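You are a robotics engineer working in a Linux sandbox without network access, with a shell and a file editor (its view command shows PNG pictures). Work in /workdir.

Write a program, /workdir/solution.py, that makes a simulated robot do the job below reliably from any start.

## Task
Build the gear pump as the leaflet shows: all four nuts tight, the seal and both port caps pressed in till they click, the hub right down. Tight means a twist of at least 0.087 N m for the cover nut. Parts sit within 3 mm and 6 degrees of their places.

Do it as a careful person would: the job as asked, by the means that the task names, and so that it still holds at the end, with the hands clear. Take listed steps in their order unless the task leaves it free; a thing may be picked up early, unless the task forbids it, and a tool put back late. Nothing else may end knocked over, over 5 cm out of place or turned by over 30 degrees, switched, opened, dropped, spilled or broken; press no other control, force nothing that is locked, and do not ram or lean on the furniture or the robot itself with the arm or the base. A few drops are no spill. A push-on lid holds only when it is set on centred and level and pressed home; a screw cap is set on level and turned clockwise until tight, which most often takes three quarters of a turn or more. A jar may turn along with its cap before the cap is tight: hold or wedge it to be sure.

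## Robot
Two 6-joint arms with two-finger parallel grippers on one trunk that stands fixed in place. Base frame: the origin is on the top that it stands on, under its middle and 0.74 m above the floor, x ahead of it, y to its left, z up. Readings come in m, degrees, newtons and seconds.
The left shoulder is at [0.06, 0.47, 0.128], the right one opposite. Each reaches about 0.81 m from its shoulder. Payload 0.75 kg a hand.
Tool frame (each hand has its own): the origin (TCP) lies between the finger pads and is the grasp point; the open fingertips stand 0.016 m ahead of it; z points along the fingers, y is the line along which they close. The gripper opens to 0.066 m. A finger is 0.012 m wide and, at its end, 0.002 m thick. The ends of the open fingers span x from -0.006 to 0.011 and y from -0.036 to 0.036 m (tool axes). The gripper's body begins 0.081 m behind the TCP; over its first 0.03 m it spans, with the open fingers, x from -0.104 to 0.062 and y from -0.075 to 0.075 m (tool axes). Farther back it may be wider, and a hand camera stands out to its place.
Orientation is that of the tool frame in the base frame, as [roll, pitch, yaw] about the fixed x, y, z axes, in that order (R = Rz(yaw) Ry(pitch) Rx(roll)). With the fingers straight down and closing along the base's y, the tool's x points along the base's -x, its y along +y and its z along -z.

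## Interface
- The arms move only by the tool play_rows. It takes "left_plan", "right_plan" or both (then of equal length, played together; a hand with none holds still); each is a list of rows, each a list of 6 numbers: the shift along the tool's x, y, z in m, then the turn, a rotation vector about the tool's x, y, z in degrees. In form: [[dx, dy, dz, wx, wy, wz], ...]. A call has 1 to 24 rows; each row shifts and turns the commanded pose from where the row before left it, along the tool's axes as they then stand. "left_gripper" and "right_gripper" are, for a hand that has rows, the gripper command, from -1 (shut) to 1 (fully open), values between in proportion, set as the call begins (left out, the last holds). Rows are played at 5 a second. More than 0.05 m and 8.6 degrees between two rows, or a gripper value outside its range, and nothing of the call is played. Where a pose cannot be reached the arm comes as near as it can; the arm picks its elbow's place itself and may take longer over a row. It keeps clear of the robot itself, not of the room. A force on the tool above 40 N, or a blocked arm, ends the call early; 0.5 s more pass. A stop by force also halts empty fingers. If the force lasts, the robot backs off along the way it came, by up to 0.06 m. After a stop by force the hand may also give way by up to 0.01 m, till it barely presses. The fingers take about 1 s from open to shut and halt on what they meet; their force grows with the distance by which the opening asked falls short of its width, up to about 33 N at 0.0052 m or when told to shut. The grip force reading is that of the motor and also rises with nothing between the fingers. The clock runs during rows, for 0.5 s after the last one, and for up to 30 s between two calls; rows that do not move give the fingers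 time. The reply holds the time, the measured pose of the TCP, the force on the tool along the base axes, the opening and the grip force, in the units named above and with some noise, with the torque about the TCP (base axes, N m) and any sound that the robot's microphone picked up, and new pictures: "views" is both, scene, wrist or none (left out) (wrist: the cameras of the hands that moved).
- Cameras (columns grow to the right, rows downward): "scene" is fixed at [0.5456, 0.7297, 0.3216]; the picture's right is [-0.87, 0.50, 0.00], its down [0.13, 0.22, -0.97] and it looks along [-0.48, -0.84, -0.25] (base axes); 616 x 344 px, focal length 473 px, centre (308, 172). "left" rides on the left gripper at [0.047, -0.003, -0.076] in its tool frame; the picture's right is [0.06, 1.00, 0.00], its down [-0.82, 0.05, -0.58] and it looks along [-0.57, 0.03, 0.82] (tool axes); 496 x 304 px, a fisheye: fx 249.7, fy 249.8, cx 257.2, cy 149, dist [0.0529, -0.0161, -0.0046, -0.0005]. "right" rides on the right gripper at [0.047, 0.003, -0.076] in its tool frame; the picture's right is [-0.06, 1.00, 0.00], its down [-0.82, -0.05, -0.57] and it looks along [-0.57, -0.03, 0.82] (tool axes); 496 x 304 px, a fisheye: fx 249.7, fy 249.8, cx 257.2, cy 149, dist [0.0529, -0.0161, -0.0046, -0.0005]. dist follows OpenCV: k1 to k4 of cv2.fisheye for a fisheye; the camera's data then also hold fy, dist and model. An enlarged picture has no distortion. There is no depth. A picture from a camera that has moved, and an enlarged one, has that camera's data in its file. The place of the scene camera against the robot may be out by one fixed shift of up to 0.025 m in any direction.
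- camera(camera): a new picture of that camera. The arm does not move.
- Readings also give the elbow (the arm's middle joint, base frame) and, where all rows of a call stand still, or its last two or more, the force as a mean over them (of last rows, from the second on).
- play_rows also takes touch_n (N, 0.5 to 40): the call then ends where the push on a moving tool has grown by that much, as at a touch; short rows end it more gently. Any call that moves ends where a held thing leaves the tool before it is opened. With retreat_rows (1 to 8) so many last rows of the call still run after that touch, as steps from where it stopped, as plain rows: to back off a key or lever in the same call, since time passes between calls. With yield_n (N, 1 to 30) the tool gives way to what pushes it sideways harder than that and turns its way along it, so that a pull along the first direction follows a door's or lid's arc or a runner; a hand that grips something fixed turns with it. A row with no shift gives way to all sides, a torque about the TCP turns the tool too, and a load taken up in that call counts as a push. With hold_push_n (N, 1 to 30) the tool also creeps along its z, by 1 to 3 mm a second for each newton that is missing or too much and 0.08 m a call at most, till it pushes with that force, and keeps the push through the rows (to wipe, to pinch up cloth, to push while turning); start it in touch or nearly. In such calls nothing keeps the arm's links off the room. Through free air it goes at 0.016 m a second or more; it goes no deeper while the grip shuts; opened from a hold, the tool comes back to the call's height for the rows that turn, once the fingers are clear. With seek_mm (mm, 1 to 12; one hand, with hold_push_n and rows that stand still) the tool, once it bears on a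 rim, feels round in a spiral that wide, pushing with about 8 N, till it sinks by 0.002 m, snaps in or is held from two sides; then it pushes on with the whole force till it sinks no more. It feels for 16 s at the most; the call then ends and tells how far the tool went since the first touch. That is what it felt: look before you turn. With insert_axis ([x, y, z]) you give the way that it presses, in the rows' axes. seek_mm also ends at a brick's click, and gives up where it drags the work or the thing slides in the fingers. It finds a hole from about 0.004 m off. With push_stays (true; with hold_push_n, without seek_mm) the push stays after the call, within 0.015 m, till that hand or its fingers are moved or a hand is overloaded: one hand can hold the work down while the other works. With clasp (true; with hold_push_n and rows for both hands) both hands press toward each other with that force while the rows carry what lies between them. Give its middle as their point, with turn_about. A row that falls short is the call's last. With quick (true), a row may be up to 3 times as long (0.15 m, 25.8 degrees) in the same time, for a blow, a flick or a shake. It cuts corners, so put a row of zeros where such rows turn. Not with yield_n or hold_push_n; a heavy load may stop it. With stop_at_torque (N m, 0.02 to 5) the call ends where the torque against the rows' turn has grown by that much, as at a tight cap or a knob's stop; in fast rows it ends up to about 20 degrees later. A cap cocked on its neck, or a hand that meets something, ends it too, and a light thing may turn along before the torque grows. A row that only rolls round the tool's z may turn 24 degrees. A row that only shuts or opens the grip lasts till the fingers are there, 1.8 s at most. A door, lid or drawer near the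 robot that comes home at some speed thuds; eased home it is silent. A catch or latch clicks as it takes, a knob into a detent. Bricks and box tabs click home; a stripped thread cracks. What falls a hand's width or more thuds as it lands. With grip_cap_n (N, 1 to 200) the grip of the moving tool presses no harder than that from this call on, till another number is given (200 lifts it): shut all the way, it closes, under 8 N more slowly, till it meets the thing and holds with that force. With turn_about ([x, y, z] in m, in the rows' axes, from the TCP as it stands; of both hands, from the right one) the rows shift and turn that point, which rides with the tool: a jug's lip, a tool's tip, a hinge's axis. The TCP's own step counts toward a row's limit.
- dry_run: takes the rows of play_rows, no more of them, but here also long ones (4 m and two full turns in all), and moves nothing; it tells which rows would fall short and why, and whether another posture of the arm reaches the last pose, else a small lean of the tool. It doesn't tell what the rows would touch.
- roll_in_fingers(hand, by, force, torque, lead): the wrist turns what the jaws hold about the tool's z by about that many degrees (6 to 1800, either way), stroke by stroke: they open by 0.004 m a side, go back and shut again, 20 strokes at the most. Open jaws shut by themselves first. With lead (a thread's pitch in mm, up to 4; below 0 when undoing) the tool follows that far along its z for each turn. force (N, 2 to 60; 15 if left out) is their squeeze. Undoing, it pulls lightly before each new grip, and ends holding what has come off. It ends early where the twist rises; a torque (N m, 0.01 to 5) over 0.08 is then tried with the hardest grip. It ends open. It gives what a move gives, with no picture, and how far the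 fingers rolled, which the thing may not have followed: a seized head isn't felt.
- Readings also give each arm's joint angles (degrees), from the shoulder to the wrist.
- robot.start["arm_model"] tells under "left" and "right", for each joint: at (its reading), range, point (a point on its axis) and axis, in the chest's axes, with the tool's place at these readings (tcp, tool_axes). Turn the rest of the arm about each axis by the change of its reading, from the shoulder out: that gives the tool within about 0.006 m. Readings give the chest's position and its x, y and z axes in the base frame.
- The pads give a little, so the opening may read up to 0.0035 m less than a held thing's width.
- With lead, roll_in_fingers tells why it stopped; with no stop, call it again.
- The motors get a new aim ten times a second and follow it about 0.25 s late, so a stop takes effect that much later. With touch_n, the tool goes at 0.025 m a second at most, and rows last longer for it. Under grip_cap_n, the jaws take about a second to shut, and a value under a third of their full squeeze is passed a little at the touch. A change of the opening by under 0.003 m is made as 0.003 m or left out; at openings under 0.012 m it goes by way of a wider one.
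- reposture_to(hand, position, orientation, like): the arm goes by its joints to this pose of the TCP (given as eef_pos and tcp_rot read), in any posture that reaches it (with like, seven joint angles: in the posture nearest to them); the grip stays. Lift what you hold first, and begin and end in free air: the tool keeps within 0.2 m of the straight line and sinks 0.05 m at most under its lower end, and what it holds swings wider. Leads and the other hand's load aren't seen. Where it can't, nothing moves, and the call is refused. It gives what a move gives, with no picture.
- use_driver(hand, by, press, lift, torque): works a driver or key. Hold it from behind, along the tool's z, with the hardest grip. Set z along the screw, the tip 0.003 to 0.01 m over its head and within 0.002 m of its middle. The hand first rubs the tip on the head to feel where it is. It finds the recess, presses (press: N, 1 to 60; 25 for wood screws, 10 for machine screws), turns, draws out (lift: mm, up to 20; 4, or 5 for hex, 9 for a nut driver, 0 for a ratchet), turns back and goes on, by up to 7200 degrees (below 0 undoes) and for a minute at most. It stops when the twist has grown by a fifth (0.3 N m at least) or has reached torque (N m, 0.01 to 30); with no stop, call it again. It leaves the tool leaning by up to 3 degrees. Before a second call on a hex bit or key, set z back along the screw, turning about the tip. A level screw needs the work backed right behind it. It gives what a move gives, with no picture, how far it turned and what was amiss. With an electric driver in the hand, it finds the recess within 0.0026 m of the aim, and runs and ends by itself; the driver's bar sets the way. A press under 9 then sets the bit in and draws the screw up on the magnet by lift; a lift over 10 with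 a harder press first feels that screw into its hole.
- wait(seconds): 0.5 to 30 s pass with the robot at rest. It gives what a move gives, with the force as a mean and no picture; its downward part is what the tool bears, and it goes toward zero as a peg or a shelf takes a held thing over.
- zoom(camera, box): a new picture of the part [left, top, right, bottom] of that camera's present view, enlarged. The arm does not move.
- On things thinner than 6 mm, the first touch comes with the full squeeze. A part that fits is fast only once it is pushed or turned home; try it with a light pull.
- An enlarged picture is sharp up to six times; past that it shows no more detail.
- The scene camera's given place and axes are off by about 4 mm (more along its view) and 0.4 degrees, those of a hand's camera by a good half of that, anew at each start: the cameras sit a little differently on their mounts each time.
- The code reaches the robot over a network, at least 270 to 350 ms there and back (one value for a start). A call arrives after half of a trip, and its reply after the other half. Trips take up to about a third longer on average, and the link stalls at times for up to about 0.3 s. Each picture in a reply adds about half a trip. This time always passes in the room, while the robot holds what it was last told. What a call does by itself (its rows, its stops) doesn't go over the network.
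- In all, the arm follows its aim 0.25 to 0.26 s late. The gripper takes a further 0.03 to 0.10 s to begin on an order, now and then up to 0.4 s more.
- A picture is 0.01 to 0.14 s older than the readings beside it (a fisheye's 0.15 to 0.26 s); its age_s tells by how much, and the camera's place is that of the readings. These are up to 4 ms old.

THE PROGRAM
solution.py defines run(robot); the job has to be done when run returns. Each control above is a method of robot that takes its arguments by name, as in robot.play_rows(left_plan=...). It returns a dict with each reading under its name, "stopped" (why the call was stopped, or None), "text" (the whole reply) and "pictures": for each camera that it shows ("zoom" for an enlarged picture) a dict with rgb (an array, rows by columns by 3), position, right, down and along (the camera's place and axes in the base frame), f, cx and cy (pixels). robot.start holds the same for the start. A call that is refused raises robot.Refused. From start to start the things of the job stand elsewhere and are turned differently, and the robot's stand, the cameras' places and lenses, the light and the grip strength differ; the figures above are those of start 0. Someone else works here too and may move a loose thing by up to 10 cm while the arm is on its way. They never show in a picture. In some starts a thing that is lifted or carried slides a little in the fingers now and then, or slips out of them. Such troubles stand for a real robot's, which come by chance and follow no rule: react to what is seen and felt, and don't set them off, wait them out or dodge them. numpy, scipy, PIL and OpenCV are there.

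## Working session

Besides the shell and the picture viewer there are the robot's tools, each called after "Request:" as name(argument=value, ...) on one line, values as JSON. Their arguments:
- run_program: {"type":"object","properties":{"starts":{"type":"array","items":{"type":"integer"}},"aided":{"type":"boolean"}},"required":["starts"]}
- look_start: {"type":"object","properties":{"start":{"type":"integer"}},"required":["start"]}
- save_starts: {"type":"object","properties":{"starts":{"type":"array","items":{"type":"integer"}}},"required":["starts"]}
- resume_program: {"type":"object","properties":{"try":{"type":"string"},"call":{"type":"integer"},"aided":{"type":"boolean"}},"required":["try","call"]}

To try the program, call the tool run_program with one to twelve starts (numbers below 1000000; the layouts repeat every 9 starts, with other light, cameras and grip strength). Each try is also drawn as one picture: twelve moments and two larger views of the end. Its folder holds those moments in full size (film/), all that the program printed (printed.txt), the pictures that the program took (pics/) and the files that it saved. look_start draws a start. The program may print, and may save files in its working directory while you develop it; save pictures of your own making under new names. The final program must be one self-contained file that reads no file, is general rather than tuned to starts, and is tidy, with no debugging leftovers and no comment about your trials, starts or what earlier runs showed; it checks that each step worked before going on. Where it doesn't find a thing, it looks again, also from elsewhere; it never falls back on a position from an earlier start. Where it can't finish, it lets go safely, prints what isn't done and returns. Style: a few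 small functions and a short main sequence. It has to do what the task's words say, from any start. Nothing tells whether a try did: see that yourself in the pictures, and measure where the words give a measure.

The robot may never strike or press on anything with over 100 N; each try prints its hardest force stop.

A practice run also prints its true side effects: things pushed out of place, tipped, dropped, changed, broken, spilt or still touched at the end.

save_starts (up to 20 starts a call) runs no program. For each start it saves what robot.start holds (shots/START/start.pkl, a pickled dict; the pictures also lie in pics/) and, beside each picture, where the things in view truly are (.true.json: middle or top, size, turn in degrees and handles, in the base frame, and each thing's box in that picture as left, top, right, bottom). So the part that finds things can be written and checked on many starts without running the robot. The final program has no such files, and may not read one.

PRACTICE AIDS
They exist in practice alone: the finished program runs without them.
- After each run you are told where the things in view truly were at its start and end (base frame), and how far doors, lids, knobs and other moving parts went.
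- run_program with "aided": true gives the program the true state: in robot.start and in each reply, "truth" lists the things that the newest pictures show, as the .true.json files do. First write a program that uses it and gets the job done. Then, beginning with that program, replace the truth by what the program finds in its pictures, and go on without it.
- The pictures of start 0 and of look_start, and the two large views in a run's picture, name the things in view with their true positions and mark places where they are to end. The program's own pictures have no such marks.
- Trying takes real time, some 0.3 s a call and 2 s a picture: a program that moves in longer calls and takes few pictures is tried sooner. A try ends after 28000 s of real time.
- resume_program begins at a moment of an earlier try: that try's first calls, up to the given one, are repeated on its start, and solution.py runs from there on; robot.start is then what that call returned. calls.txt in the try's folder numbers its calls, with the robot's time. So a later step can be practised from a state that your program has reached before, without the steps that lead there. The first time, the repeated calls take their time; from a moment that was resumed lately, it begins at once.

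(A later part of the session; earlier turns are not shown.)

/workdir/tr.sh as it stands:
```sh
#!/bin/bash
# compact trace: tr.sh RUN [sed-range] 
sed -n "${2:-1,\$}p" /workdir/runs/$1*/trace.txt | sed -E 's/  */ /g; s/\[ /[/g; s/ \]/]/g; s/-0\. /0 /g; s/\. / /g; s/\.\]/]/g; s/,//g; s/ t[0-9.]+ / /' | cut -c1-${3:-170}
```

```bash
cd /workdir; cat src/60_pick* src/70_fit*
```

```text
# ---------------------------------------------------------------- finding and taking the parts

ROUND, BACKWARD = range(0, 360, 15), (-28,)


@dataclass(eq=False)
class Part:
    """A kind of part, with its width between the fingers and the height of their tips above its foot."""
    name: str
    shape: Shape
    width: float
    tips: float
    sure: float             # the support at which a picture is taken to show it
    grips: tuple = ROUND    # the directions that the tool's x may take in the part's frame
    leans: tuple = (0, -14, 14, -26, 26)
    rests: tuple = (0,)     # the heights above the bench at which it may be found
    pad: float = 3.0        # where along the tool's x it is held
    play: float = 0.0       # by how much it is turned when it does not go in
    squeeze: float = 200.0
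    hue: int = None         # its strongest colour channel, if it is reddish or blue
    ends: tuple = (0,)      # how far from its middle it may be held
    fallen: object = None   # the same thing lying on its side
    upright: tuple = ()     # to stand that up: where it is held, the tool's lean at the end, and its middle's height

    @property
    def large(self):
        return self.width > 50


def grasp(part, place, grip, height=0.0):
    """The tool's pose in that grip, or that high above it."""
    turn, lean, end = grip
    return place @ downward(*polar(-end, turn), part.tips + height, turn, lean) @ pose(x=-part.pad)


def look_at(arm, shape, place, margin=12, screens=()):
    return arm.look(place @ pose(z=shape.top / 2), max(shape.radius, shape.top / 2) + margin, screens)


def at_height(view, shape, place, height):
    """The place at that height where the shape's top would show in the same spot of the picture."""
    sight = apply(place, (0, 0, shape.top)) - view.camera[:3, 3]
    return pose(*sight * (height - place[2, 3]) / sight[2]) @ place


def by_fixture(arm, place):
    return norm((place - arm.places[FIXTURE])[:2, 3]) < 100


def headroom(arm, place):
    """How far what is at that place has to rise to get over the studs and the shaft, if it is near them."""
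    return by_fixture(arm, place) * ((arm.places[FIXTURE] - place)[2, 3] + SHAFT_TOP + 3)


def coloured(view, part, place):
    """Whether what shows at that place has the part's colour, if it has one."""
    if part.hue is None:
        return True
    colour = np.median(sample(view.rgb, view.project(place, part.shape.edges[None, :, :3] * (0.8, 0.8, 1)))[0], 0)
    return colour[part.hue] > max(1.45 * colour[2 - part.hue], colour[1])


def recognise_slab(view, shape, guess, reach):
    """Finds a layer of the pump, which may lie askew on something, and tells it from the other layers."""
    guesses = variants(guess, np.arange(-6, 7, 1.5), (-3, 0, 3))
    support, place = view.search(shape, guesses, [3, 3, 3, 0.2, 0.2, 8], reach)
    if support < 0.88:
        tilts = [pose(wy=tilt) for tilt in range(-24, 25, 8)] + [pose(wx=tilt) for tilt in (-15, -7, 7, 15)]
        guesses = [way @ tilt for way in variants(guess, (-3, 0, 3), (-6, 0, 6)) for tilt in tilts]
        askew = view.search(shape, guesses, [3, 3, 5, 6, 6, 4], reach, count=8)
        support, place = askew if askew[0] > support + 0.05 else (support, place)
    rivals = [view.support(rival, way) for rival in (PLATE, CASE, COVER) if rival is not shape
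              for way in variants(place, (0, 180), [shape.top - rival.top])]
    return support * (support > max(rivals)), place


def recognise_small(view, shape, guess, reach, heights):
    """Finds an upright part at the height of the guess or at one of the others."""
    heights = [guess[2, 3]] + [height for height in heights if abs(height - guess[2, 3]) > 3]
    turns = range(0, 360, 5) if shape is HUB else (-9, -3, 3, 9) if shape.period else (0,)
    spread = [3, 3, 0.4, 0.2, 0.2, 8]
    fits = [view.search(shape, variants(at_height(view, shape, guess, z), turns), spread, reach) for z in heights]
    support, place = max(fits, key=lambda fit: fit[0] + 0.03 * (fit is fits[0]))
    if shape is HUB:
        place = max(variants(place, (0, 120, 240)), key=lambda way: view.support(HUB_FLAT, way))
    rival = {DRIVE: IDLER, IDLER: DRIVE}.get(shape)
    return support * (rival is None or support > view.support(rival, place)), place


def recognise_steel(view, shape, guess, reach):
    """Finds a part that lies at the height of the guess. Its support is how much greyer it is than its surroundings."""
    _, place = sweep([view], shape, guess[2, 3], guess[:2, 3], reach, 1)[0]
    grey = shape.features(sample(view.rgb, view.project(place, shape.points[None])))[0, :, 0]
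    shown = view.shows(place, shape.points)
    inside, outside = (grey[shown & side].sum() / max((shown & side).sum(), 0.7 * side.sum())
                       for side in (shape.inside, ~shape.inside))
    ways = variants(place, range(0, 360, shape.period))
    return inside - outside, max(ways, key=lambda way: way[:3, 0] @ guess[:3, 0])


def recognise(arm, view, part, guess, reach):
    """The support for the part within reach of the guess, and its place."""
    if isinstance(part.shape, Steel):
        return recognise_steel(view, part.shape, guess, reach)
    if part.large:
        support, place = recognise_slab(view, part.shape, guess, reach)
    else:
        floor = arm.bench(*guess[:2, 3])
        heights = np.add(part.rests, floor) if guess[2, 3] < floor + 20 else []
        support, place = recognise_small(view, part.shape, guess, reach, heights)
    return support * coloured(view, part, place), place


def built_in(job, arm, part, place):
    """Whether that place lies inside the pump as far as it is built, or on a seat for such a part."""
    x, y, z = (inv(arm.places[FIXTURE]) @ place)[:3, 3]
    seats = [step.seat for step in STEPS if step.part.large == part.large]
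    return abs(x) < 28 and abs(y) < 47 and z < job.top() - 3 or any(np.hypot(x - a, y - b) < 6 for a, b, _ in seats)


def spot(job, arm, view, part, centre, radius):
    """The places where a picture from high up shows the part lying loose: first a layer that is in the way."""
    areas, places = [(arm.bench(*centre) + rest, centre, radius) for rest in part.rests], []
    if arm.last_seen is not None and by_fixture(arm, arm.last_seen):
        areas.append((arm.places[FIXTURE][2, 3] + job.top(), arm.places[FIXTURE][:2, 3], 60))
    leads = [lead for area in areas for lead in sweep([view], part.shape, *area, 3 if part.large else 5)]
    for _, guess in sorted(leads, key=first, reverse=True)[:4 if part.large else 12]:
        support, place = recognise(arm, view, part, guess, 5)
        apart = all(norm((place - other)[:3, 3]) > 5 for _, other in places)
        if support > part.sure and apart and not built_in(job, arm, part, place):
            places.append((support + (part.large and by_fixture(arm, place)), place))
    return [place for _, place in sorted(places, key=first, reverse=True)]


def lookouts(arm, part):
    """The middles and radii of the pictures in which to look for the part, the likeliest first."""
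    hints = [] if arm.last_seen is None else [arm.last_seen[:2, 3]]
    if part.shape is NUT:
        hints += [apply(arm.places[NUT_TRAY], (10, y, 0))[:2] for y in (-47, 47)]
    if part.width > 25:
        return [(centre, 230) for centre in hints + [(x, arm.sign * y) for x, y in BENCH]]
    tiles = [np.array([x, arm.sign * y]) for x in range(-10, 360, 120) for y in range(-80, 410, 120)]
    tiles.sort(key=lambda tile: min((norm(tile - hint) for hint in hints), default=0))
    return [(centre, 72 + part.shape.top / 3) for centre in hints + tiles]


def leads(job, arm, part):
    """Places where the part may be, each with the way it lies. It looks round only as far as it has to."""
    if arm.last_seen is None and job.slots.get(part.shape):
        tray_shape, slot = job.slots[part.shape].pop(0)
        arm.last_seen = arm.places[tray_shape] @ slot
        yield part, arm.last_seen
    for centre, radius in lookouts(arm, part):
        for _ in range(3):
            view, seen = look_down(arm, *centre, radius), False
            for kind in filter(None, (part, part.fallen)):
                for place in spot(job, arm, view, kind, centre, radius):
                    seen = True
                    yield kind, place
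            if not seen:
                break


def rod(place, top, radius):
    """An obstacle: the pose of its top, its half sizes, and the radius by which it reaches beyond them."""
    return place @ pose(z=top), (0, 0), radius


def box(place, top, shape):
    return place @ pose(z=top), shape.edges[:, :2].max(0) - 6, 6


def gap(points, obstacle):
    """How far those of the points that are no higher than the obstacle stay clear of it."""
    top, half, radius = obstacle
    points = apply(inv(top), points)
    return np.min(norm((abs(points[points[:, 2] < 1, :2]) - half).clip(min=0), axis=1) - radius, initial=9)


def obstacles(job, arm, view, place):
    """What stands near a part, leaving out what it lies on or in."""
    base = arm.places[FIXTURE]
    found = [box(at, -11 if shape is FIXTURE else shape.top, shape) for shape, at in arm.places.items()]
    found += [rod(base @ pose(x, y), STUD_TOP, 4) for x, y in STUDS]
    found += [box(at, shape.top, shape) for shape, at in job.screens(arm)[1:]]
    if GEAR_TRAY in arm.places:
        found += [rod(arm.places[GEAR_TRAY] @ slot, top, radius) for shape in (DOWEL, DRIVE, IDLER, SEAL)
                  for _, slot in job.slots[shape] for top, radius in ((shape.top, 6), (shape.face, shape.radius))]
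    if NUT_TRAY in arm.places:
        tray_place = arm.places[NUT_TRAY]
        found += [rod(tray_place @ pose(side * x, y), top, radius) for x, y in PEGS for side in (1, -1)
                  for radius, top in ((5.3 - 0.7 * side, 16), (2.7, 23))]
        found += [rod(other, shape.top, shape.radius) for shape, least in ((NUT, 0.7), (FALLEN_NUT, 0.55))
                  for score, other in sweep([view], shape, tray_place[2, 3] + 8, place[:2, 3], 22) if score > least]
    return arm.bumps + [obstacle for obstacle in found if gap([(*place[:2, 3], -20)], obstacle) > 0]


def clearance(tool, opening, others):
    """The least gap between the hand and these obstacles."""
    corners = np.array([finger(opening, side, up) for side in (1, -1) for up in (*range(0, 20, 2), *range(20, 80, 5))])
    body = [(x, y, -81) for x in np.linspace(-104, 62, 14) for y in np.linspace(-75, 75, 13)]
    points = apply(tool, np.vstack([*np.vstack(np.linspace(corners[:, :2], corners[:, 2:], 7)), body]))
    return min([9.0] + [gap(points, obstacle) for obstacle in others])


def choose_grip(arm, part, place, seat, opening, others):
    """The grip that suits the part's place and its seat best, of those that the arm can take."""
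    options = []
    for grip in product(part.grips, part.leans, part.ends):
        swing = abs(wrap(yaw(place) + grip[0] - arm.facing))
        swing += abs(wrap(yaw(seat) + grip[0] - arm.facing, part.shape.period or 1))
        free = clearance(grasp(part, place, grip), opening, others)
        cost = swing + 2.5 * abs(grip[1]) + 8 * abs(grip[2]) + 80 * max(2.5 - free, 0)
        if free > (-1 if part.large else -5):
            options += [(cost, grip, 7), (cost + 75, grip, 3)]
    return next((grip for _, grip, room in sorted(options)[:80]
                 if arm.reaches(arm.route(grasp(part, place, grip)), room)), None)


def squared(held, part):
    """The part's place in the fingers once they have centred it and lie flat on it."""
    upright = pose(wx=180) @ held
    lean = np.degrees(np.arctan2(upright[0, 2], upright[2, 2]))
    turn = yaw(pose(wy=-lean) @ upright)
    if part.grips is not ROUND:
        turn = min((-grip for grip in part.grips), key=lambda way: abs(wrap(way - turn)))
    return pose(wx=180) @ pose(upright[0, 3], 0, upright[2, 3], wy=lean) @ pose(wz=turn)


def rise(arm):
    arm.move(pose(z=max(SAFE_Z - 5 + TIP - arm.tool[2, 3], 10)) @ arm.true_pose(arm.goal), pace=8)


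def free_spot(arm, ahead, aside):
    """A place on the bench, that far from the fixture on this arm's side."""
    x, y, _ = apply(arm.places[FIXTURE], (ahead, aside * arm.sign, 0))
    return pose(x, y, arm.bench(x, y))


def drag(arm, part, place, others):
    """Hooks a layer that leaves the fingers no room by a shaft's hole, and pulls it toward the free bench."""
    hole, way = level(place @ pose(0, -GEAR_Y, part.shape.top)), (free_spot(arm, 95, 90) - place)[:3, 3]
    grip = choose_grip(arm, HOOK, hole, hole, 0, others)
    if grip and hole[2, 3] < arm.places[FIXTURE][2, 3] + part.shape.top:
        tool = grasp(HOOK, hole, grip)
        arm.travel(pose(z=25) @ tool, 0)
        arm.arrive(pose(z=12) @ tool)
        arm.move(tool, pose(*way / max(1, norm(way) / 100)) @ tool, pace=3)
        rise(arm)


def approach(job, arm, part, guess, seat, opening):
    """Looks at the guess from above, then from close by. Gives the part's place and a grip for it."""
    shape, over = part.shape, part.shape.top - part.tips + 3
    grip = choose_grip(arm, part, guess, seat, opening, [])
    if grip is None:
        return None
    above = max(over + 14, headroom(arm, guess) - part.tips)
    arm.travel(grasp(part, guess, grip, above + 8), OPEN)
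    view = look_at(arm, shape, guess, 24)
    support, place = recognise(arm, view, part, guess, 10)
    if support <= part.sure:
        return None
    others = obstacles(job, arm, view, place)
    grip = choose_grip(arm, part, place, seat, opening, others)
    if grip is None:
        if part.large:
            drag(arm, part, place, others)
        return None
    arm.move(grasp(part, place, grip, above), opening=opening)
    arm.arrive(grasp(part, place, grip, over), 1.0)
    view = look_at(arm, shape, place)
    support, place = (recognise_steel(view, shape, place, 3) if isinstance(shape, Steel)
                      else view.search(shape, [place], [2, 2, 0.4, 0.2, 0.2, 3], 3))
    return (place, grip) if support > 0.8 * part.sure else None


def descend(arm, part, place, grip):
    """Brings the open fingers down round the part in short moves. Notes where they met something, if they did."""
    ends = apply(grasp(part, place, grip), [(part.pad, side * arm.opening / 2, TIP) for side in (1, -1)])
    spare = max(arm.bench(*place[:2, 3]) + 0.5 - ends[:, 2].min(), 0) * (part.tips < 0)
    for height in np.arange(0, part.shape.top - part.tips, 7.5)[::-1] + spare:
        tool = grasp(part, place, grip, height)
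        arm.move(tool, pace=3)
        if 2 < arm.miss(tool)[2] < 6:
            arm.move(tool, push=3)
        if arm.miss(tool)[2] > 2.5 - min(part.tips, 0) / 2:
            arm.bumps += [rod(level(arm.tool @ pose(3.5, side * (arm.opening / 2 + 1), TIP)), 3, 4) for side in (1, -1)]
            return False
    return True


def pick(job, arm, part, guess, seat):
    """Takes the part if it is near the guess, in a grip that suits the seat."""
    opening = OPEN if part.large else part.width + (12 if part.grips is ROUND else 7)
    place, grip = approach(job, arm, part, guess, seat, opening) or (None, None)
    if grip is None:
        return False
    arm.last_seen = place
    if descend(arm, part, place, grip):
        arm.grip(0, part.squeeze)
        if -3.5 < arm.opening - part.width < 1.5:
            arm.part, arm.held, arm.clicked = part, squared(inv(arm.tool) @ place, part), False
            arm.move(pose(z=max(25, headroom(arm, place))) @ arm.true_pose(arm.goal), pace=4)
            return True
        arm.grip(opening)
    arm.move(pose(z=part.shape.top - part.tips + 5) @ grasp(part, place, grip), pace=5)
    return False


def let_go(arm, room=8):
    width, arm.part = arm.part.width, None
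    arm.grip(min(width + room, OPEN))


def put_down(arm, tool):
    """Lowers what the hand holds to that pose, where it rests on the bench, and leaves it there."""
    arm.travel(pose(z=25) @ tool)
    arm.move(tool, pace=2)
    let_go(arm, 20)
    rise(arm)


def stand_up(job, arm):
    """Turns a fallen part up on its end, on the free bench by the fixture. That takes a grip that leans far back."""
    part, free = arm.part, free_spot(arm, 52, 97)
    end, lean, height = part.upright
    if part.leans != BACKWARD:
        lying = free @ pose(wz=-20 * arm.sign) @ pose(end)
        put_down(arm, arm.placing(lying @ pose(z=4, wy=-4)))
        if not pick(job, arm, replace(part, grips=(0,), leans=BACKWARD, ends=(end,)), lying, free):
            return free
    tool = downward(*free[:2, 3], 0, 0, lean)
    put_down(arm, pose(*free[:3, 3] + (0, 0, height) - apply(tool @ arm.held, (0, 0, part.tips + 3))) @ tool)
    return free


def fetch(job, arm, part, seat):
    """Finds and takes the part, unless the hand has it. One that lies on its side is stood up first."""
    for _ in range(5):
        if not arm.part and not any(pick(job, arm, kind, guess, seat) for kind, guess in leads(job, arm, part)):
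            break
        if arm.part is part:
            return
        arm.last_seen = stand_up(job, arm)
        pick(job, arm, part, arm.last_seen, seat)
    raise Trouble(f"no {part.name} could be found and taken")


# ---------------------------------------------------------------- fitting the parts

HOPS = [(0, 0, 0), (1, 0, 0), (-1, 0, 0), (0, 0, 1), (0, 0, -1), (0, 1, 0), (0, -1, 0), (1, 1, -1), (-1, -1, 1),
        (1, -1, 1), (-1, 1, -1), (2, 0, 0), (-2, 0, 0), (0, 0, 2), (0, 0, -2)]


@dataclass(eq=False)
class Step:
    """Where a part's foot belongs in the fixture, and how far above that it first meets something and is let go."""
    side: str
    part: Part
    seat: tuple
    mouth: float
    stop: float
    home: object = None     # what is done before it is let go
    finish: object = None   # and after
    hover: float = 5.0      # how far above the mouth it has room to be lined up


def look_in_hand(arm, grasped):
    """Corrects the held part's place in the fingers by a picture: it may have slid or swung between them."""
    shape, pads, fits = arm.part.shape, pose(arm.part.pad, 0, TIP - 4), []
    view = look_at(arm, shape, arm.tool @ grasped, 16)
    for swing in 0, -6, 6, -11, 11, -16, 16:
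        for slide in 0, -2.5, 2.5, 5, 7.5:
            guess = view.tool @ pads @ pose(z=slide, wy=swing) @ inv(pads) @ grasped
            place = view.fit(shape, guess, [0.4, 0.3, 1.2, 0.3, 1.5, 2.5], 0.7, view.tool @ pads)[0]
            shift = norm((inv(view.tool) @ place @ inv(grasped) @ pads - pads)[:3, 3])
            fits.append((view.support(shape, place) - 0.02 * shift - 0.12 * (swing != 0), place))
    arm.held = inv(view.tool) @ max(fits, key=first)[1]


def lower(arm, seat, mouth, stop):
    """Takes the held part down its seat's axis, with a push where it binds. Tells whether it got to the stop."""
    height, pace = max(mouth - 5.5, stop), 1.5
    while True:
        tool = arm.placing(seat, height)
        arm.move(tool, pace=pace)
        entered = arm.height_over(seat) < mouth - 2.5
        if arm.miss(tool)[2] > 2 and (entered or arm.reading("force") < 5):
            arm.move(tool, push=max(13 - arm.miss(tool)[2], 3) if entered else 3)
            arm.move(tool, pace=pace)
        if arm.miss(tool)[2] > 2.5 or height == stop:
            return arm.miss(tool)[2] <= 2.5
        height, pace = max(height - 12, stop), 2.2


def best_turn(arm, seat):
    """The seat turned, within the held part's symmetry, to where the arm is at ease and clear of the robot."""
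    period, facing = arm.part.shape.period or 15, arm.facing + (15 if arm.part.shape is NUT else 0)
    ways = sorted(variants(seat, range(0, 360, period)), key=lambda way: abs(wrap(yaw(arm.placing(way)) - facing)))
    return next((way for way in ways[:1 + 100 // period] if arm.reaches(arm.route(arm.placing(way)), 8)), ways[0])


def insert(arm, step, seat):
    """Feels the held part onto its seat, beside the first aim if need be, and lets it go there."""
    part, grasped, seat = step.part, arm.held, best_turn(arm, seat)
    hover = step.mouth + step.hover
    arm.travel(arm.placing(seat, max(hover + 10, STUD_TOP + 5 - step.seat[2] - part.tips)))
    for along, across, turn in HOPS:
        look_in_hand(arm, grasped)
        aim = pose(*apply(pose(wz=yaw(arm.tool)), (along, across, 0))) @ seat @ pose(wz=turn * part.play)
        arm.arrive(arm.placing(aim, hover))
        if lower(arm, aim, step.mouth, step.stop):
            if step.home:
                step.home(arm, aim)
            return let_go(arm)
        arm.move(arm.placing(aim, hover + 4), pace=4)
    raise Trouble(f"the {part.name} does not go in")


def settle(arm, seat):
    """Sets the part down with a light push."""
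    arm.move(arm.placing(seat), push=6)
    arm.move(arm.placing(seat, arm.height_over(seat)))


def press(arm, part, seat):
    """Presses the part in with a fingertip on either side of its middle, harder each time, till it clicks."""
    tool = downward(*seat[:2, 3], seat[2, 3] + part.shape.top, arm.facing) @ pose(x=-3.5)
    arm.move(pose(z=28) @ tool, pace=4)
    arm.grip(17.3 if part.shape is SEAL else 8)
    arm.arrive(pose(z=21) @ tool)
    height = 6.5
    for force in 9, 14, 19, 24, 29, 33, 33:
        arm.move(pose(z=height) @ tool, pace=1.5, push=force)
        height = arm.miss(tool)[2] - 0.5
        if arm.clicked:
            break
    arm.move(pose(z=height + 5) @ tool, pace=2)
    if not arm.clicked:
        raise Trouble(f"the {part.name} does not click")


def start_thread(arm, seat):
    arm.move(arm.placing(seat, 6), pace=1, push=3)
    arm.roll(wrap(yaw(arm.tool) - 60))
    arm.turned = 0


def screw(arm, part, seat):
    """Runs the nut down with the fingers, half a turn at a time, till it is so tight that it forces them apart."""
    arm.move(downward(*seat[:2, 3], seat[2, 3] + 5.5, 60), pace=2, opening=18)
    arm.way = np.full(6, 0.5)
    arm.play([arm.goal + arm.lag(arm.goal)])
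    idle, twists, width = [0.07], [0], part.width
    for _ in range(20):
        arm.roll(-180)
        arm.grip(0)
        width, end = min(width, arm.opening), arm.turned + 180
        while arm.turned < end:
            by = 180 if arm.turned < 1980 else 30 if twists[-1] < 0.04 else 10 if max(twists[-3:]) < 0.11 else 5
            by = min(by, end - arm.turned)
            arm.turned += by
            arm.roll(by)
            twists.append(arm.reading("wrist_torque") - np.median(idle))
            if twists[-1] > 0.18 or max(twists[-3:]) > 0.08 and arm.opening > width + 0.6:
                arm.roll(-3)
                return arm.grip(18)
            if twists[-1] < 0.04:
                idle.append(arm.reading("wrist_torque"))
        arm.grip(18)
    raise Trouble("the nut does not come tight")


LAYER = dict(sure=0.75, grips=(90, 270), ends=(0, 22, -22), play=0.8)
LYING = dict(sure=0.45, grips=(0, 180), leans=(-8, -20), rests=(0, 6.5, 17))
LYING_DOWEL = Part("dowel", FALLEN_DOWEL, 8, 2, pad=0, upright=(19, 62, 22.5), **LYING)
LYING_DRIVE = Part("drive gear", FALLEN_DRIVE, 12, 6, upright=(0, 68, 55.5), **LYING)
LYING_IDLER = Part("idler gear", FALLEN_IDLER, 12, 11, ends=(19,), upright=(19, 62, 21.5), **LYING)
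LYING_NUT = Part("nut", FALLEN_NUT, 10.4, 2.5, 0.7, (0, 180), BACKWARD, (8, 0), upright=(0, 38, 6.7))

HOOK = Part("hole", DOWEL, 0, -4, 0, leans=(0,), pad=3.5)
DOWELS = Part("dowel", DOWEL, 8, 32, 0.5, rests=(4, 0, 16), fallen=LYING_DOWEL)
PLATES = Part("wear plate", PLATE, 56, -3, rests=(16, 0), hue=0, **LAYER)
GEAR_CASE = Part("gear case", CASE, 56, 4, **LAYER)
DRIVE_GEAR = Part("drive gear", DRIVE, 12, 48, 0.5, rests=(4, 0, 16), fallen=LYING_DRIVE)
IDLER_GEAR = Part("idler gear", IDLER, 12, 36, 0.5, rests=(4, 0, 16), play=4, fallen=LYING_IDLER)
FRONT_COVER = Part("front cover", COVER, 56, 4, **LAYER)
WASHERS = Part("washer", WASHER, 16.7, -2.5, 0.7, rests=(16, 8, 0))
NUTS = Part("nut", NUT, 10, 1.5, 0.8, range(30, 360, 60), (0,), (8, 16.5, 0), pad=0, fallen=LYING_NUT)
RED_PORT_CAP = Part("red cap", RED_CAP, 15.6, 8, 0.45, rests=(10, 14, 0), hue=0)
BLUE_PORT_CAP = Part("blue cap", BLUE_CAP, 17.6, 8, 0.45, rests=(10, 14, 0), hue=2)
SHAFT_SEAL = Part("seal", SEAL, 22, 8.5, 0.7, rests=(12, 18, 0), squeeze=5, hue=0)
COUPLING_HUB = Part("hub", HUB, 29.3, 4, 0.6, play=5)

STEPS = [
    *(Step("right", DOWELS, (x, 0, -14), 14, 1, settle) for x in (DOWEL_X, -DOWEL_X)),
    Step("right", PLATES, (0, 0, 0), STUD_TOP, 4),
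    Step("right", GEAR_CASE, (0, 0, 4), STUD_TOP - 4, 0, settle),
    Step("right", DRIVE_GEAR, (0, 0.3 - GEAR_Y, -9), 20, 1, settle, hover=13),
    Step("right", IDLER_GEAR, (0, GEAR_Y - 0.4, -9), 20, 4, hover=13),
    Step("right", PLATES, (0, 0, 24), SHAFT_TOP - 24, 4),
    Step("left", FRONT_COVER, (0, 0, 28), SHAFT_TOP - 28, 0, settle),
    *(Step("left", WASHERS, (x, y, 48), STUD_TOP - 48, 6) for x, y in STUDS),
    *(Step("left", NUTS, (x, y, 51), STUD_TOP - 51, 7, start_thread, screw) for x, y in STUDS),
    Step("right", RED_PORT_CAP, (-PORT_X, PORT_Y, 43), 5, 4.5, settle, press),
    Step("right", BLUE_PORT_CAP, (PORT_X, PORT_Y, 43), 5, 4.5, settle, press),
    Step("right", SHAFT_SEAL, (0, -GEAR_Y, 40), SHAFT_TOP - 40, 9.5, finish=press),
    Step("left", COUPLING_HUB, (0, -GEAR_Y, 57.3), SHAFT_TOP - 57.3, 1, settle),
]
```

```bash
cd /workdir; cat src/80_job*
```

```text
# ---------------------------------------------------------------- the job

class Job:
    """The arms, what is still in the trays, and what has been fitted (in the fixture's frame)."""

    def __init__(self, robot):
        self.arms = {side: Arm(robot, side) for side in ("left", "right")}
        self.busy, self.fitted, self.slots = None, {}, {}
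        for tray_shape, slots in SLOTS.items():
            for shape, slot in slots:
                self.slots.setdefault(shape, []).append((tray_shape, slot))

    def use(self, side):
        """Parks the other arm and gives this one; with no side, parks both."""
        if self.busy and self.busy.side != side:
            self.busy.travel(downward(300, 430 * self.busy.sign, 200, self.busy.facing), OPEN)
        self.busy = self.arms.get(side)
        return self.busy

    def top(self):
        """The height of the uppermost layer."""
        return max((step.seat[2] + step.part.shape.top for step in self.fitted if step.part.large), default=0)

    def screens(self, arm):
        base = arm.places[FIXTURE]
        return [(FIXTURE, base)] + [(step.part.shape, base @ place) for step, place in self.fitted.items()]


def look_over(arm, shape, seat, side=0, screens=()):
    arm.travel(downward(*seat[:2, 3], SAFE_Z - 5, arm.facing + side) @ pose(x=10), OPEN)
    return look_at(arm, shape, seat, 20, screens)


def find_seat(job, arm, step):
    """The step's seat as this arm finds it. The idler is turned to mesh with the drive gear, the hub to its flat."""
    seat = arm.places[FIXTURE] @ pose(*step.seat)
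    if step.part is IDLER_GEAR:
        return seat @ pose(wz=15 - next(yaw(place) for done, place in job.fitted.items() if done.part is DRIVE_GEAR))
    if step.part is COUPLING_HUB:
        guesses = variants(seat, range(0, 360, 4))
        _, end = look_over(arm, SHAFT_END, seat).search(SHAFT_END, guesses, [0.5, 0.5, 0.5, 0.3, 0.3, 4], 1.6, count=8)
        return pose(*seat[:3, 3], wz=yaw(end))
    return seat


def inspect(job, arm, step, seat, least):
    """Looks at the seat, from a second side if need be. Gives the part's place if it is seen on the seat's axis."""
    shape = step.part.shape
    turns = range(-30, 30, 3) if shape is NUT else range(-15, 16, 3) if shape in (IDLER, DRIVE, HUB) else (0,)
    for side in 0, 45:
        view = look_over(arm, shape, seat, side, job.screens(arm))
        guesses = variants(seat, turns, np.arange(0, step.mouth + 1, 2))
        support, place = view.search(shape, guesses, [0.5, 0.5, 2, 0.3, 0.3, 4], 0.8)
        if support > least and (place - seat)[2, 3] > -2.5 and coloured(view, step.part, place):
            return place
    return None


def work(job, arm, step, seat, place):
    """Does what is left of the step, given the part's place if it is over the seat. Tells whether all went well."""
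    try:
        if place is None:
            fetch(job, arm, step.part, seat)
        elif not step.finish and not pick(job, arm, step.part, place, seat):
            raise Trouble(f"the {step.part.name} sticks above its seat")
        if arm.part:
            insert(arm, step, seat)
        if step.finish:
            step.finish(arm, step.part, seat)
        return True
    except Trouble as trouble:
        print(f"{trouble}; trying again")
        return False


def install(job, step):
    """Does one step till the part is seen to sit on its seat."""
    arm, place = job.use(step.side), None
    seat, arm.last_seen, arm.bumps = find_seat(job, arm, step), None, []
    for _ in range(5):
        done = work(job, arm, step, seat, place)
        if not arm.part and arm.opening < 14:
            arm.grip(18)
        rise(arm)
        place = None if arm.part else inspect(job, arm, step, seat, 0.35 if done else 0.55)
        if place is not None and (place - seat)[2, 3] < 5.5 and (done or not step.finish):
            job.fitted[step] = inv(arm.places[FIXTURE]) @ pose(*seat[:3, 3], wz=yaw(place))
            return
    raise Trouble(f"the {step.part.name} could not be fitted")


def withdraw(job):
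    """Puts back what a hand still holds, and parks the arms."""
    arm = job.busy
    if arm.part:
        put_down(arm, arm.placing(arm.last_seen))
    job.use(None)


def run(robot):
    job = Job(robot)
    try:
        for side in job.arms:
            survey(job.use(side))
        for step in STEPS:
            install(job, step)
    except (Trouble, robot.Refused) as trouble:
        print(f"Stopped: {trouble}. Not fitted:", ", ".join(step.part.name for step in STEPS if step not in job.fitted))
    try:
        withdraw(job)
    except (Trouble, robot.Refused) as trouble:
        print(f"The arm could not be parked: {trouble}")
```

```bash
cd /workdir; cat dev/blk.sh; cat dev/k3.py dev/k3c.py dev/j.py; grep -n -B14 -A3 "TROUBLE the left arm" runs/039_start625/trace.txt | cut -c1-230 | head -70
```

```text
#!/bin/bash
# blk.sh RUN STEP [width] : trace of one step without the many search lines of overview pictures
f=$(ls /workdir/runs/$1*/trace.txt); a=$(grep -n "^STEP $2 " $f | cut -d: -f1); b=$(grep -n "^STEP $(($2+1)) " $f | cut -d: -f1)
/workdir/tr.sh $1 $a,${b:-\$} ${3:-140} | grep -v "stops so far: [0-9]* the hardest at [0-9]* N$" | awk '/search@|fit@/{k=$1; s=$NF; if(k!=pk){if(pk!="")print best; best=$0; bs=s} else if(s>bs){best=$0;bs=s}; pk=k; next} {if(pk!="")print best; pk=""; print}'
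_in0=insert;DROPS=None
def insert(arm,step,seat):
    i=STEPS.index(step)
    if i in DROPS:
        DROPS.remove(i)
        tool=arm.route(arm.placing(best_turn(arm,seat),80))
        aims=[a for t in tool for a in arm.course(arm.joints_for(t),30)]
        d=RNG.uniform(*DIST);far=[norm((arm.true_pose(a)@arm.held-seat)[:2,3]) for a in aims]
        k=next((k for k,f in enumerate(far) if f<d),len(aims)-1)
        arm.play(aims[:k+1]);say('DROP at',np.round((arm.tool@arm.held-arm.places[FIXTURE])[:3,3]));at=arm.tool@arm.held
        arm.play([aims[k]]*2,min(66,arm.part.width+20))
        arm.last_seen,arm.part=at,None;arm.resync()
        T=arm.robot.camera(camera='scene').get('truth',[])+arm.robot.camera(camera=arm.side).get('truth',[])
        say('TRUE',sorted({(x['name'],tuple(np.round(np.array(x['centre'])*1000-(115,15,0)).tolist()),x.get('tilt')) for x in T if 'centre' in x and step.part.name.split()[-1] in x['name'] and abs(x['centre'][0]-.123)>.0015}))
        raise Trouble('dropped')
    _in0(arm,step,seat)
def main(robot):
    global DROPS,RNG
    RNG=np.random.default_rng(int(robot.start['pictures']['scene']['rgb'].sum()))
    DROPS=sorted(set(plan(RNG)));last=max(DROPS);say('PLAN',DROPS)
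    job=Job(robot)
    for side in (('left','right') if last>6 else ('right',)): survey(job.use(side))
    for i in ORDER:
        try: install(job,STEPS[i])
        except Trouble as t:
            print('FAILED',t);return
        if i==last: break
    _bi.print('RECOVERED')
_p0=pick
class Enough(Exception): pass
def pick(*a):
    if SPY.n>CAP: raise Enough()
    return _p0(*a)
_i1=install
def install(job,step):
    global CAP
    CAP=SPY.n+190;_i1(job,step)
ORDER=2,3,4,6,7,8,9,10,11;DIST=10,130
def plan(r): return [int(r.choice([8,9,10])),11]
_i0=install
def install(job,step):
    snap(job);say('STEP',STEPS.index(step),step.part.name,'t',SPY.clock);_i0(job,step)
_m0=main
def main(robot):
    job=restore()
    if job is None: return _m0(robot)
    for a in job.arms.values(): a.read(robot.start)
    try:
        for step in STEPS:
            if step not in job.fitted: install(job,step)
    except (Trouble,robot.Refused) as t: print('Stopped',t)
    withdraw(job)
503-    search@220 WASHER [127.3 172.7   8.5   0.9] d [-0.4  0.8  0.1  0.   0.  -0. ] sup 0.49
504-    search@220 WASHER [127.2 170.4   0.5   0.9] d [-0.6  1.4  0.   0.   0.  -0. ] sup 0.37
505-  221 reach True 7 [127. 172.  14.] q [ 77.   3. 127.   3.  50. -14.]
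506-  GRIP washer (90, 0, 0) clear 9.0 cpu 0.15
507-  222 t543.7 l mv [127.1 172.5  36.5] err [ 1.9 -1.6  3.7] [-0.6 -0.1 -0.1] F [0.0, -1.0, 1.8] w 28.9 
508-  225 t552.2 l ARR [127.1 172.5  22.5] err [ 0.9 -0.   1.7] [ 0.  -0.  -0.1] F [1.7, -0.8, 2.4] w 28.9 
509-  226 look f1267
510-    search@226 WASHER [127.  175.7  17.    0.9] d [-0.   0.2  0.3 -0.   0.  -0. ] sup 0.89
511-  227 t555.0 l mv [127.1 172.7  14.5] err [ 1.1 -1.   1.6] [ 0.1  0.  -0.2] F [1.4, -0.3, 2.3] w 28.9 
512-  228 grip 0.0 -> w 15.5 f 33.2 [127.9 171.4  15.4]
513-  229 t559.6 l mv [127.1 172.7  39.5] err [-0.6  2.  -1.1] [ 0.2  0.1 -0.1] F [-0.9, 0.0, -4.4] w 15.5 
514-  PICK washer True
515-  230 reach True 8 [139.  52.  76.] q [ 79.  17.  94.   3.  69. -12.]
516-   # 231 play_rows stopped in row 16 (left hand): the held thing left the tool; the commanded pose is now the measured one
517:TROUBLE the left arm had to stop: the washer slipped out; trying again
518-  233 grip 18.0 -> w 18.1 f 0.0 [139.3  55.3 106.5]
519-  234 t568.3 l mv [139.3  53.7 116.4] err [-0.5  3.7 -1.5] [ 0.5  0.1 -0.3] F [-0.5, -0.2, -3.9] w 18.1 
520-  235 t570.5 l mv [139.   66.2 115. ] err [-0.5  2.1  0.1] [ 0.4 -0.1 -0.7] F [0.4, -3.5, 3.2] w 65.9 
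--
662-    fit@277 WASHER [138.1  56.7  95.6 -13.9] d [ 0.2 -0.2  1.4 -0.6 -0.2 -0.1] sup 0.35
663-    fit@277 WASHER [138.   56.8  93.2 -13.7] d [ 0.1 -0.3  1.5 -0.5 -0.1  0.1] sup 0.24
664-    fit@277 WASHER [138.1  55.3  97.6 -13.8] d [-0.1  0.4 -1.4  0.4  0.2 -0.1] sup 0.56
665-    fit@277 WASHER [138.   55.9 100.3 -13.7] d [-0.2  0.9 -1.1 -0.4 -0.1 -0. ] sup 0.32
666-    fit@277 WASHER [138.1  54.9  96.4 -13.9] d [ 0.2 -0.3 -0.2  0.5  0.2 -0.1] sup 0.7
667-    fit@277 WASHER [138.1  54.6  95.7 -13.8] d [ 0.4 -1.1  1.4 -0.3 -0.  -0.1] sup 0.72
668-    fit@277 WASHER [138.   55.3  92.2 -13.7] d [ 0.1 -0.3  0.6 -0.2 -0.1  0. ] sup 0.16
669-    fit@277 WASHER [137.8  57.7  98.9 -13.5] d [-0.1 -0.  -0.5 -2.  -0.5  0.1] sup 0.52
670-    fit@277 WASHER [137.9  57.9 101.5 -13.4] d [-0.2  0.3 -0.5 -1.1 -0.2  0.2] sup 0.29
671-    fit@277 WASHER [137.9  57.3  98.1 -13.5] d [-0.1  0.1  1.2 -2.4 -0.6  0.1] sup 0.49
672-    fit@277 WASHER [137.9  57.3  95.3 -12.9] d [-0.1 -0.1  0.9 -0.1  0.2  0.5] sup 0.31
673-    fit@277 WASHER [138.   57.2  92.8 -13.4] d [ 0.1 -0.2  1.  -0.7 -0.2  0.1] sup 0.29
674-  HAND [ 0.  -2.1 -0. ] [-0.1 -0.1  0.5]
675-   # 280 play_rows stopped in row 12 (left hand): the held thing left the tool; the commanded pose is now the measured one
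676:TROUBLE the left arm had to stop: the washer slipped out; trying again
677-  282 grip 18.0 -> w 18.1 f 0.0 [138.3  54.3 100. ]
678-  283 t681.6 l mv [137.8  54.1 114.7] err [ 0.8  1.1 -3.1] [ 0.5 -0.1 -0.2] F [0.2, -0.2, -3.0] w 18.1 
679-  284 t683.9 l mv [139.   66.2 115. ] err [ 0.8 -0.9 -5.4] [ 0.6 -0.1 -0.5] F [-0.5, -4.7, 1.7] w 65.9 
--
2436-    search@675 WASHER [130.3  -2.1   7.3   0. ] d [ 0.4 -0.  -0.1  0.  -0.   0. ] sup 0.66
2437-  SPOT WASHER [146.  52.] [[220.0, -4.0, 7.0], [218.0, -0.0, 15.0], [222.0, -8.0, -1.0]] cpu 0.55
2438-  676 reach True 7 [220.  -7.   5.] q [ 71.  36.  76.   3.  68. -21.]
2439-  GRIP washer (90, 0, 0) clear 9.0 cpu 0.05
2440-  677 t1570.7 l mv [220.   -7.4  35.1] err [16.1  5.9  5.8] [ 0.5 -0.8 -1. ] F [0.6, -2.1, 2.9] w 65.9 
2441-  678 look f988
2442-    search@678 WASHER [222.   -4.7   7.2   0. ] d [ 2.  -0.3 -0.1 -0.  -0.   0. ] sup 0.85
2443-    search@678 WASHER [222.8  -1.7  15.2   0. ] d [ 2.1 -0.5 -0.1  0.  -0.   0. ] sup 0.49
2444-    search@678 WASHER [221.4  -8.3  -0.7  -0. ] d [ 2.2 -0.8  0.   0.  -0.  -0. ] sup 0.83
2445-  679 reach True 7 [222.  -8.   5.] q [ 71.  36.  75.   3.  68. -21.]
2446-  GRIP washer (90, 0, 0) clear 9.0 cpu 0.18
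2447-  680 t1573.4 l mv [222.   -7.7  27. ] err [15.5  5.9  7.1] [ 0.5 -0.6 -0.7] F [-0.3, -1.7, 1.8] w 28.9 
2448-   # 686 play_rows stops so far: 1, the hardest at 42 N | stopped in row 13 (left hand): the force on the tool passed its limit at 42 N (the readings are from after the stop); the commanded pose is now the measured one
2449-   # 687 reposture_to stops so far: 1, the hardest at 42 N
2450:TROUBLE the left arm had to stop: stopped in row 13 (left hand): the force on the tool passed its limit at 42 N (the readings are from after the stop); the commanded pose is now the measured one; trying again
2451-   # 688 play_rows stops so far: 1, the hardest at 42 N
2452-  688 t1599.8 l mv [241.2  -3.  115.3] err [-11.3   0.6 -27.6] [ 2.1  2.1 -0.9] F [-0.1, 0.6, -3.1] w 28.9 
2453-   # 689 play_rows stops so far: 1, the hardest at 42 N
--
2492-  695 reach True 7 [219.  -7.   5.] q [ 71.  36.  76.   3.  68. -20.]
2493-  GRIP washer (90, 0, 0) clear 9.0 cpu 0.05
2494-   # 696 play_rows stops so far: 1, the hardest at 42 N
2495-  696 t1618.1 l mv [219.5  -7.2  35.1] err [-13.7   1.5 -17.8] [ 1.4  1.7 -1.3] F [-0.4, -2.9, 12.8] w 65.5 
2496-  697 look f828
2497-    search@697 WASHER [220.2  -4.6   7.1   0. ] d [ 0.7 -0.5 -0.2  0.   0.   0. ] sup 0.79
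2498-    search@697 WASHER [219.3  -1.2  15.3   0. ] d [ 1.  -0.4 -0.   0.  -0.   0. ] sup 0.5
2499-    search@697 WASHER [221.6  -8.   -0.1  -0. ] d [ 1.  -0.4  0.6 -0.1 -0.  -0. ] sup 0.87
2500-  698 reach True 7 [222. -11.  -3.] q [ 71.  38.  75.   3.  67. -21.]
2501-  GRIP washer (90, 0, 0) clear 9.0 cpu 0.19
2502-   # 699 play_rows stops so far: 1, the hardest at 42 N
2503-  699 t1621.0 l mv [221.6 -11.   19.7] err [ 2.1  4.8 -3.5] [0.1 0.6 0.3] F [-2.0, 14.2, 21.0] w 28.5 
2504-   # 700 play_rows stops so far: 2, the hardest at 43 N | stopped in row 11 (left hand): the force on the tool passed its limit at 43 N (the readings are from after the stop); the commanded pose is now the measured one
```

```bash
cd /workdir; grep -n -B14 -A3 "TROUBLE the left arm" runs/039_start624/trace.txt | cut -c1-230 | head -70; ls runs/039_start625 runs/039_start625/film; cat dev/a3.py
```

```text
907-    search@346 WASHER [83.9  8.7 15.3  0. ] d [-1.4 -4.3 -0.   0.   0.   0. ] sup 0.68
908-    search@346 WASHER [82.3  6.5  7.3  0. ] d [-1.4 -4.6 -0.   0.   0.   0. ] sup 0.68
909-    search@346 WASHER [80.6  4.2 -0.7  0. ] d [-1.5 -4.9 -0.   0.   0.   0. ] sup 0.67
910-  SPOT WASHER [128.  -8.] [[124.0, -8.0, 78.0]] cpu 0.69
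911-  347 reach True 7 [124. -11.  75.] q [82. 28. 76. -0. 75. -8.]
912-  GRIP washer (90, 0, 0) clear 9.0 cpu 0.07
913-  348 t808.5 l mv [124.  -10.7 112.3] err [-0.3 -0.9 -4. ] [0.1 0.2 0.2] F [0.7, -1.7, 1.7] w 65.6 
914-  349 look f912
915-    search@349 WASHER [124.3  -7.6  78.2  -0.1] d [ 0.3  0.2  0.7 -0.1 -0.  -0. ] sup 0.92
916-  350 reach True 7 [124. -11.  76.] q [82. 28. 76. -0. 75. -8.]
917-  GRIP washer (90, 0, 0) clear 6.24 cpu 0.16
918-  351 t811.3 l mv [124.3 -10.5 105. ] err [-1.  -1.4 -2.8] [-0.1  0.2  0.3] F [1.5, -2.9, 5.9] w 28.6 
919-   # 355 play_rows stops so far: 1, the hardest at 43 N | stopped in row 13 (left hand): the force on the tool passed its limit at 43 N (the readings are from after the stop); the commanded pose is now the measured one
920-   # 356 reposture_to stops so far: 1, the hardest at 43 N
921:TROUBLE the left arm had to stop: stopped in row 13 (left hand): the force on the tool passed its limit at 43 N (the readings are from after the stop); the commanded pose is now the measured one; trying again
922-   # 357 play_rows stops so far: 1, the hardest at 43 N
923-  357 t828.1 l mv [123.8 -13.6 115. ] err [  0.2   3.6 -12. ] [ 0.8 -0.   0.1] F [-1.3, 8.9, -2.1] w 28.6 
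924-   # 358 play_rows stops so far: 1, the hardest at 43 N
runs/039_start625:
calls.txt
film
film.png
log.pkl
pics
printed.txt
solution.py
trace.txt

runs/039_start625/film:
00_0s.png
01_63s.png
02_107s.png
03_181s.png
04_299s.png
05_413s.png
06_636s.png
07_828s.png
08_1024s.png
09_1203s.png
10_1407s.png
11_1698s.png
from lib import *
L=load(sys.argv[1]);sheet(L,[int(a) for a in sys.argv[3:]],4,int(sys.argv[2]))
```

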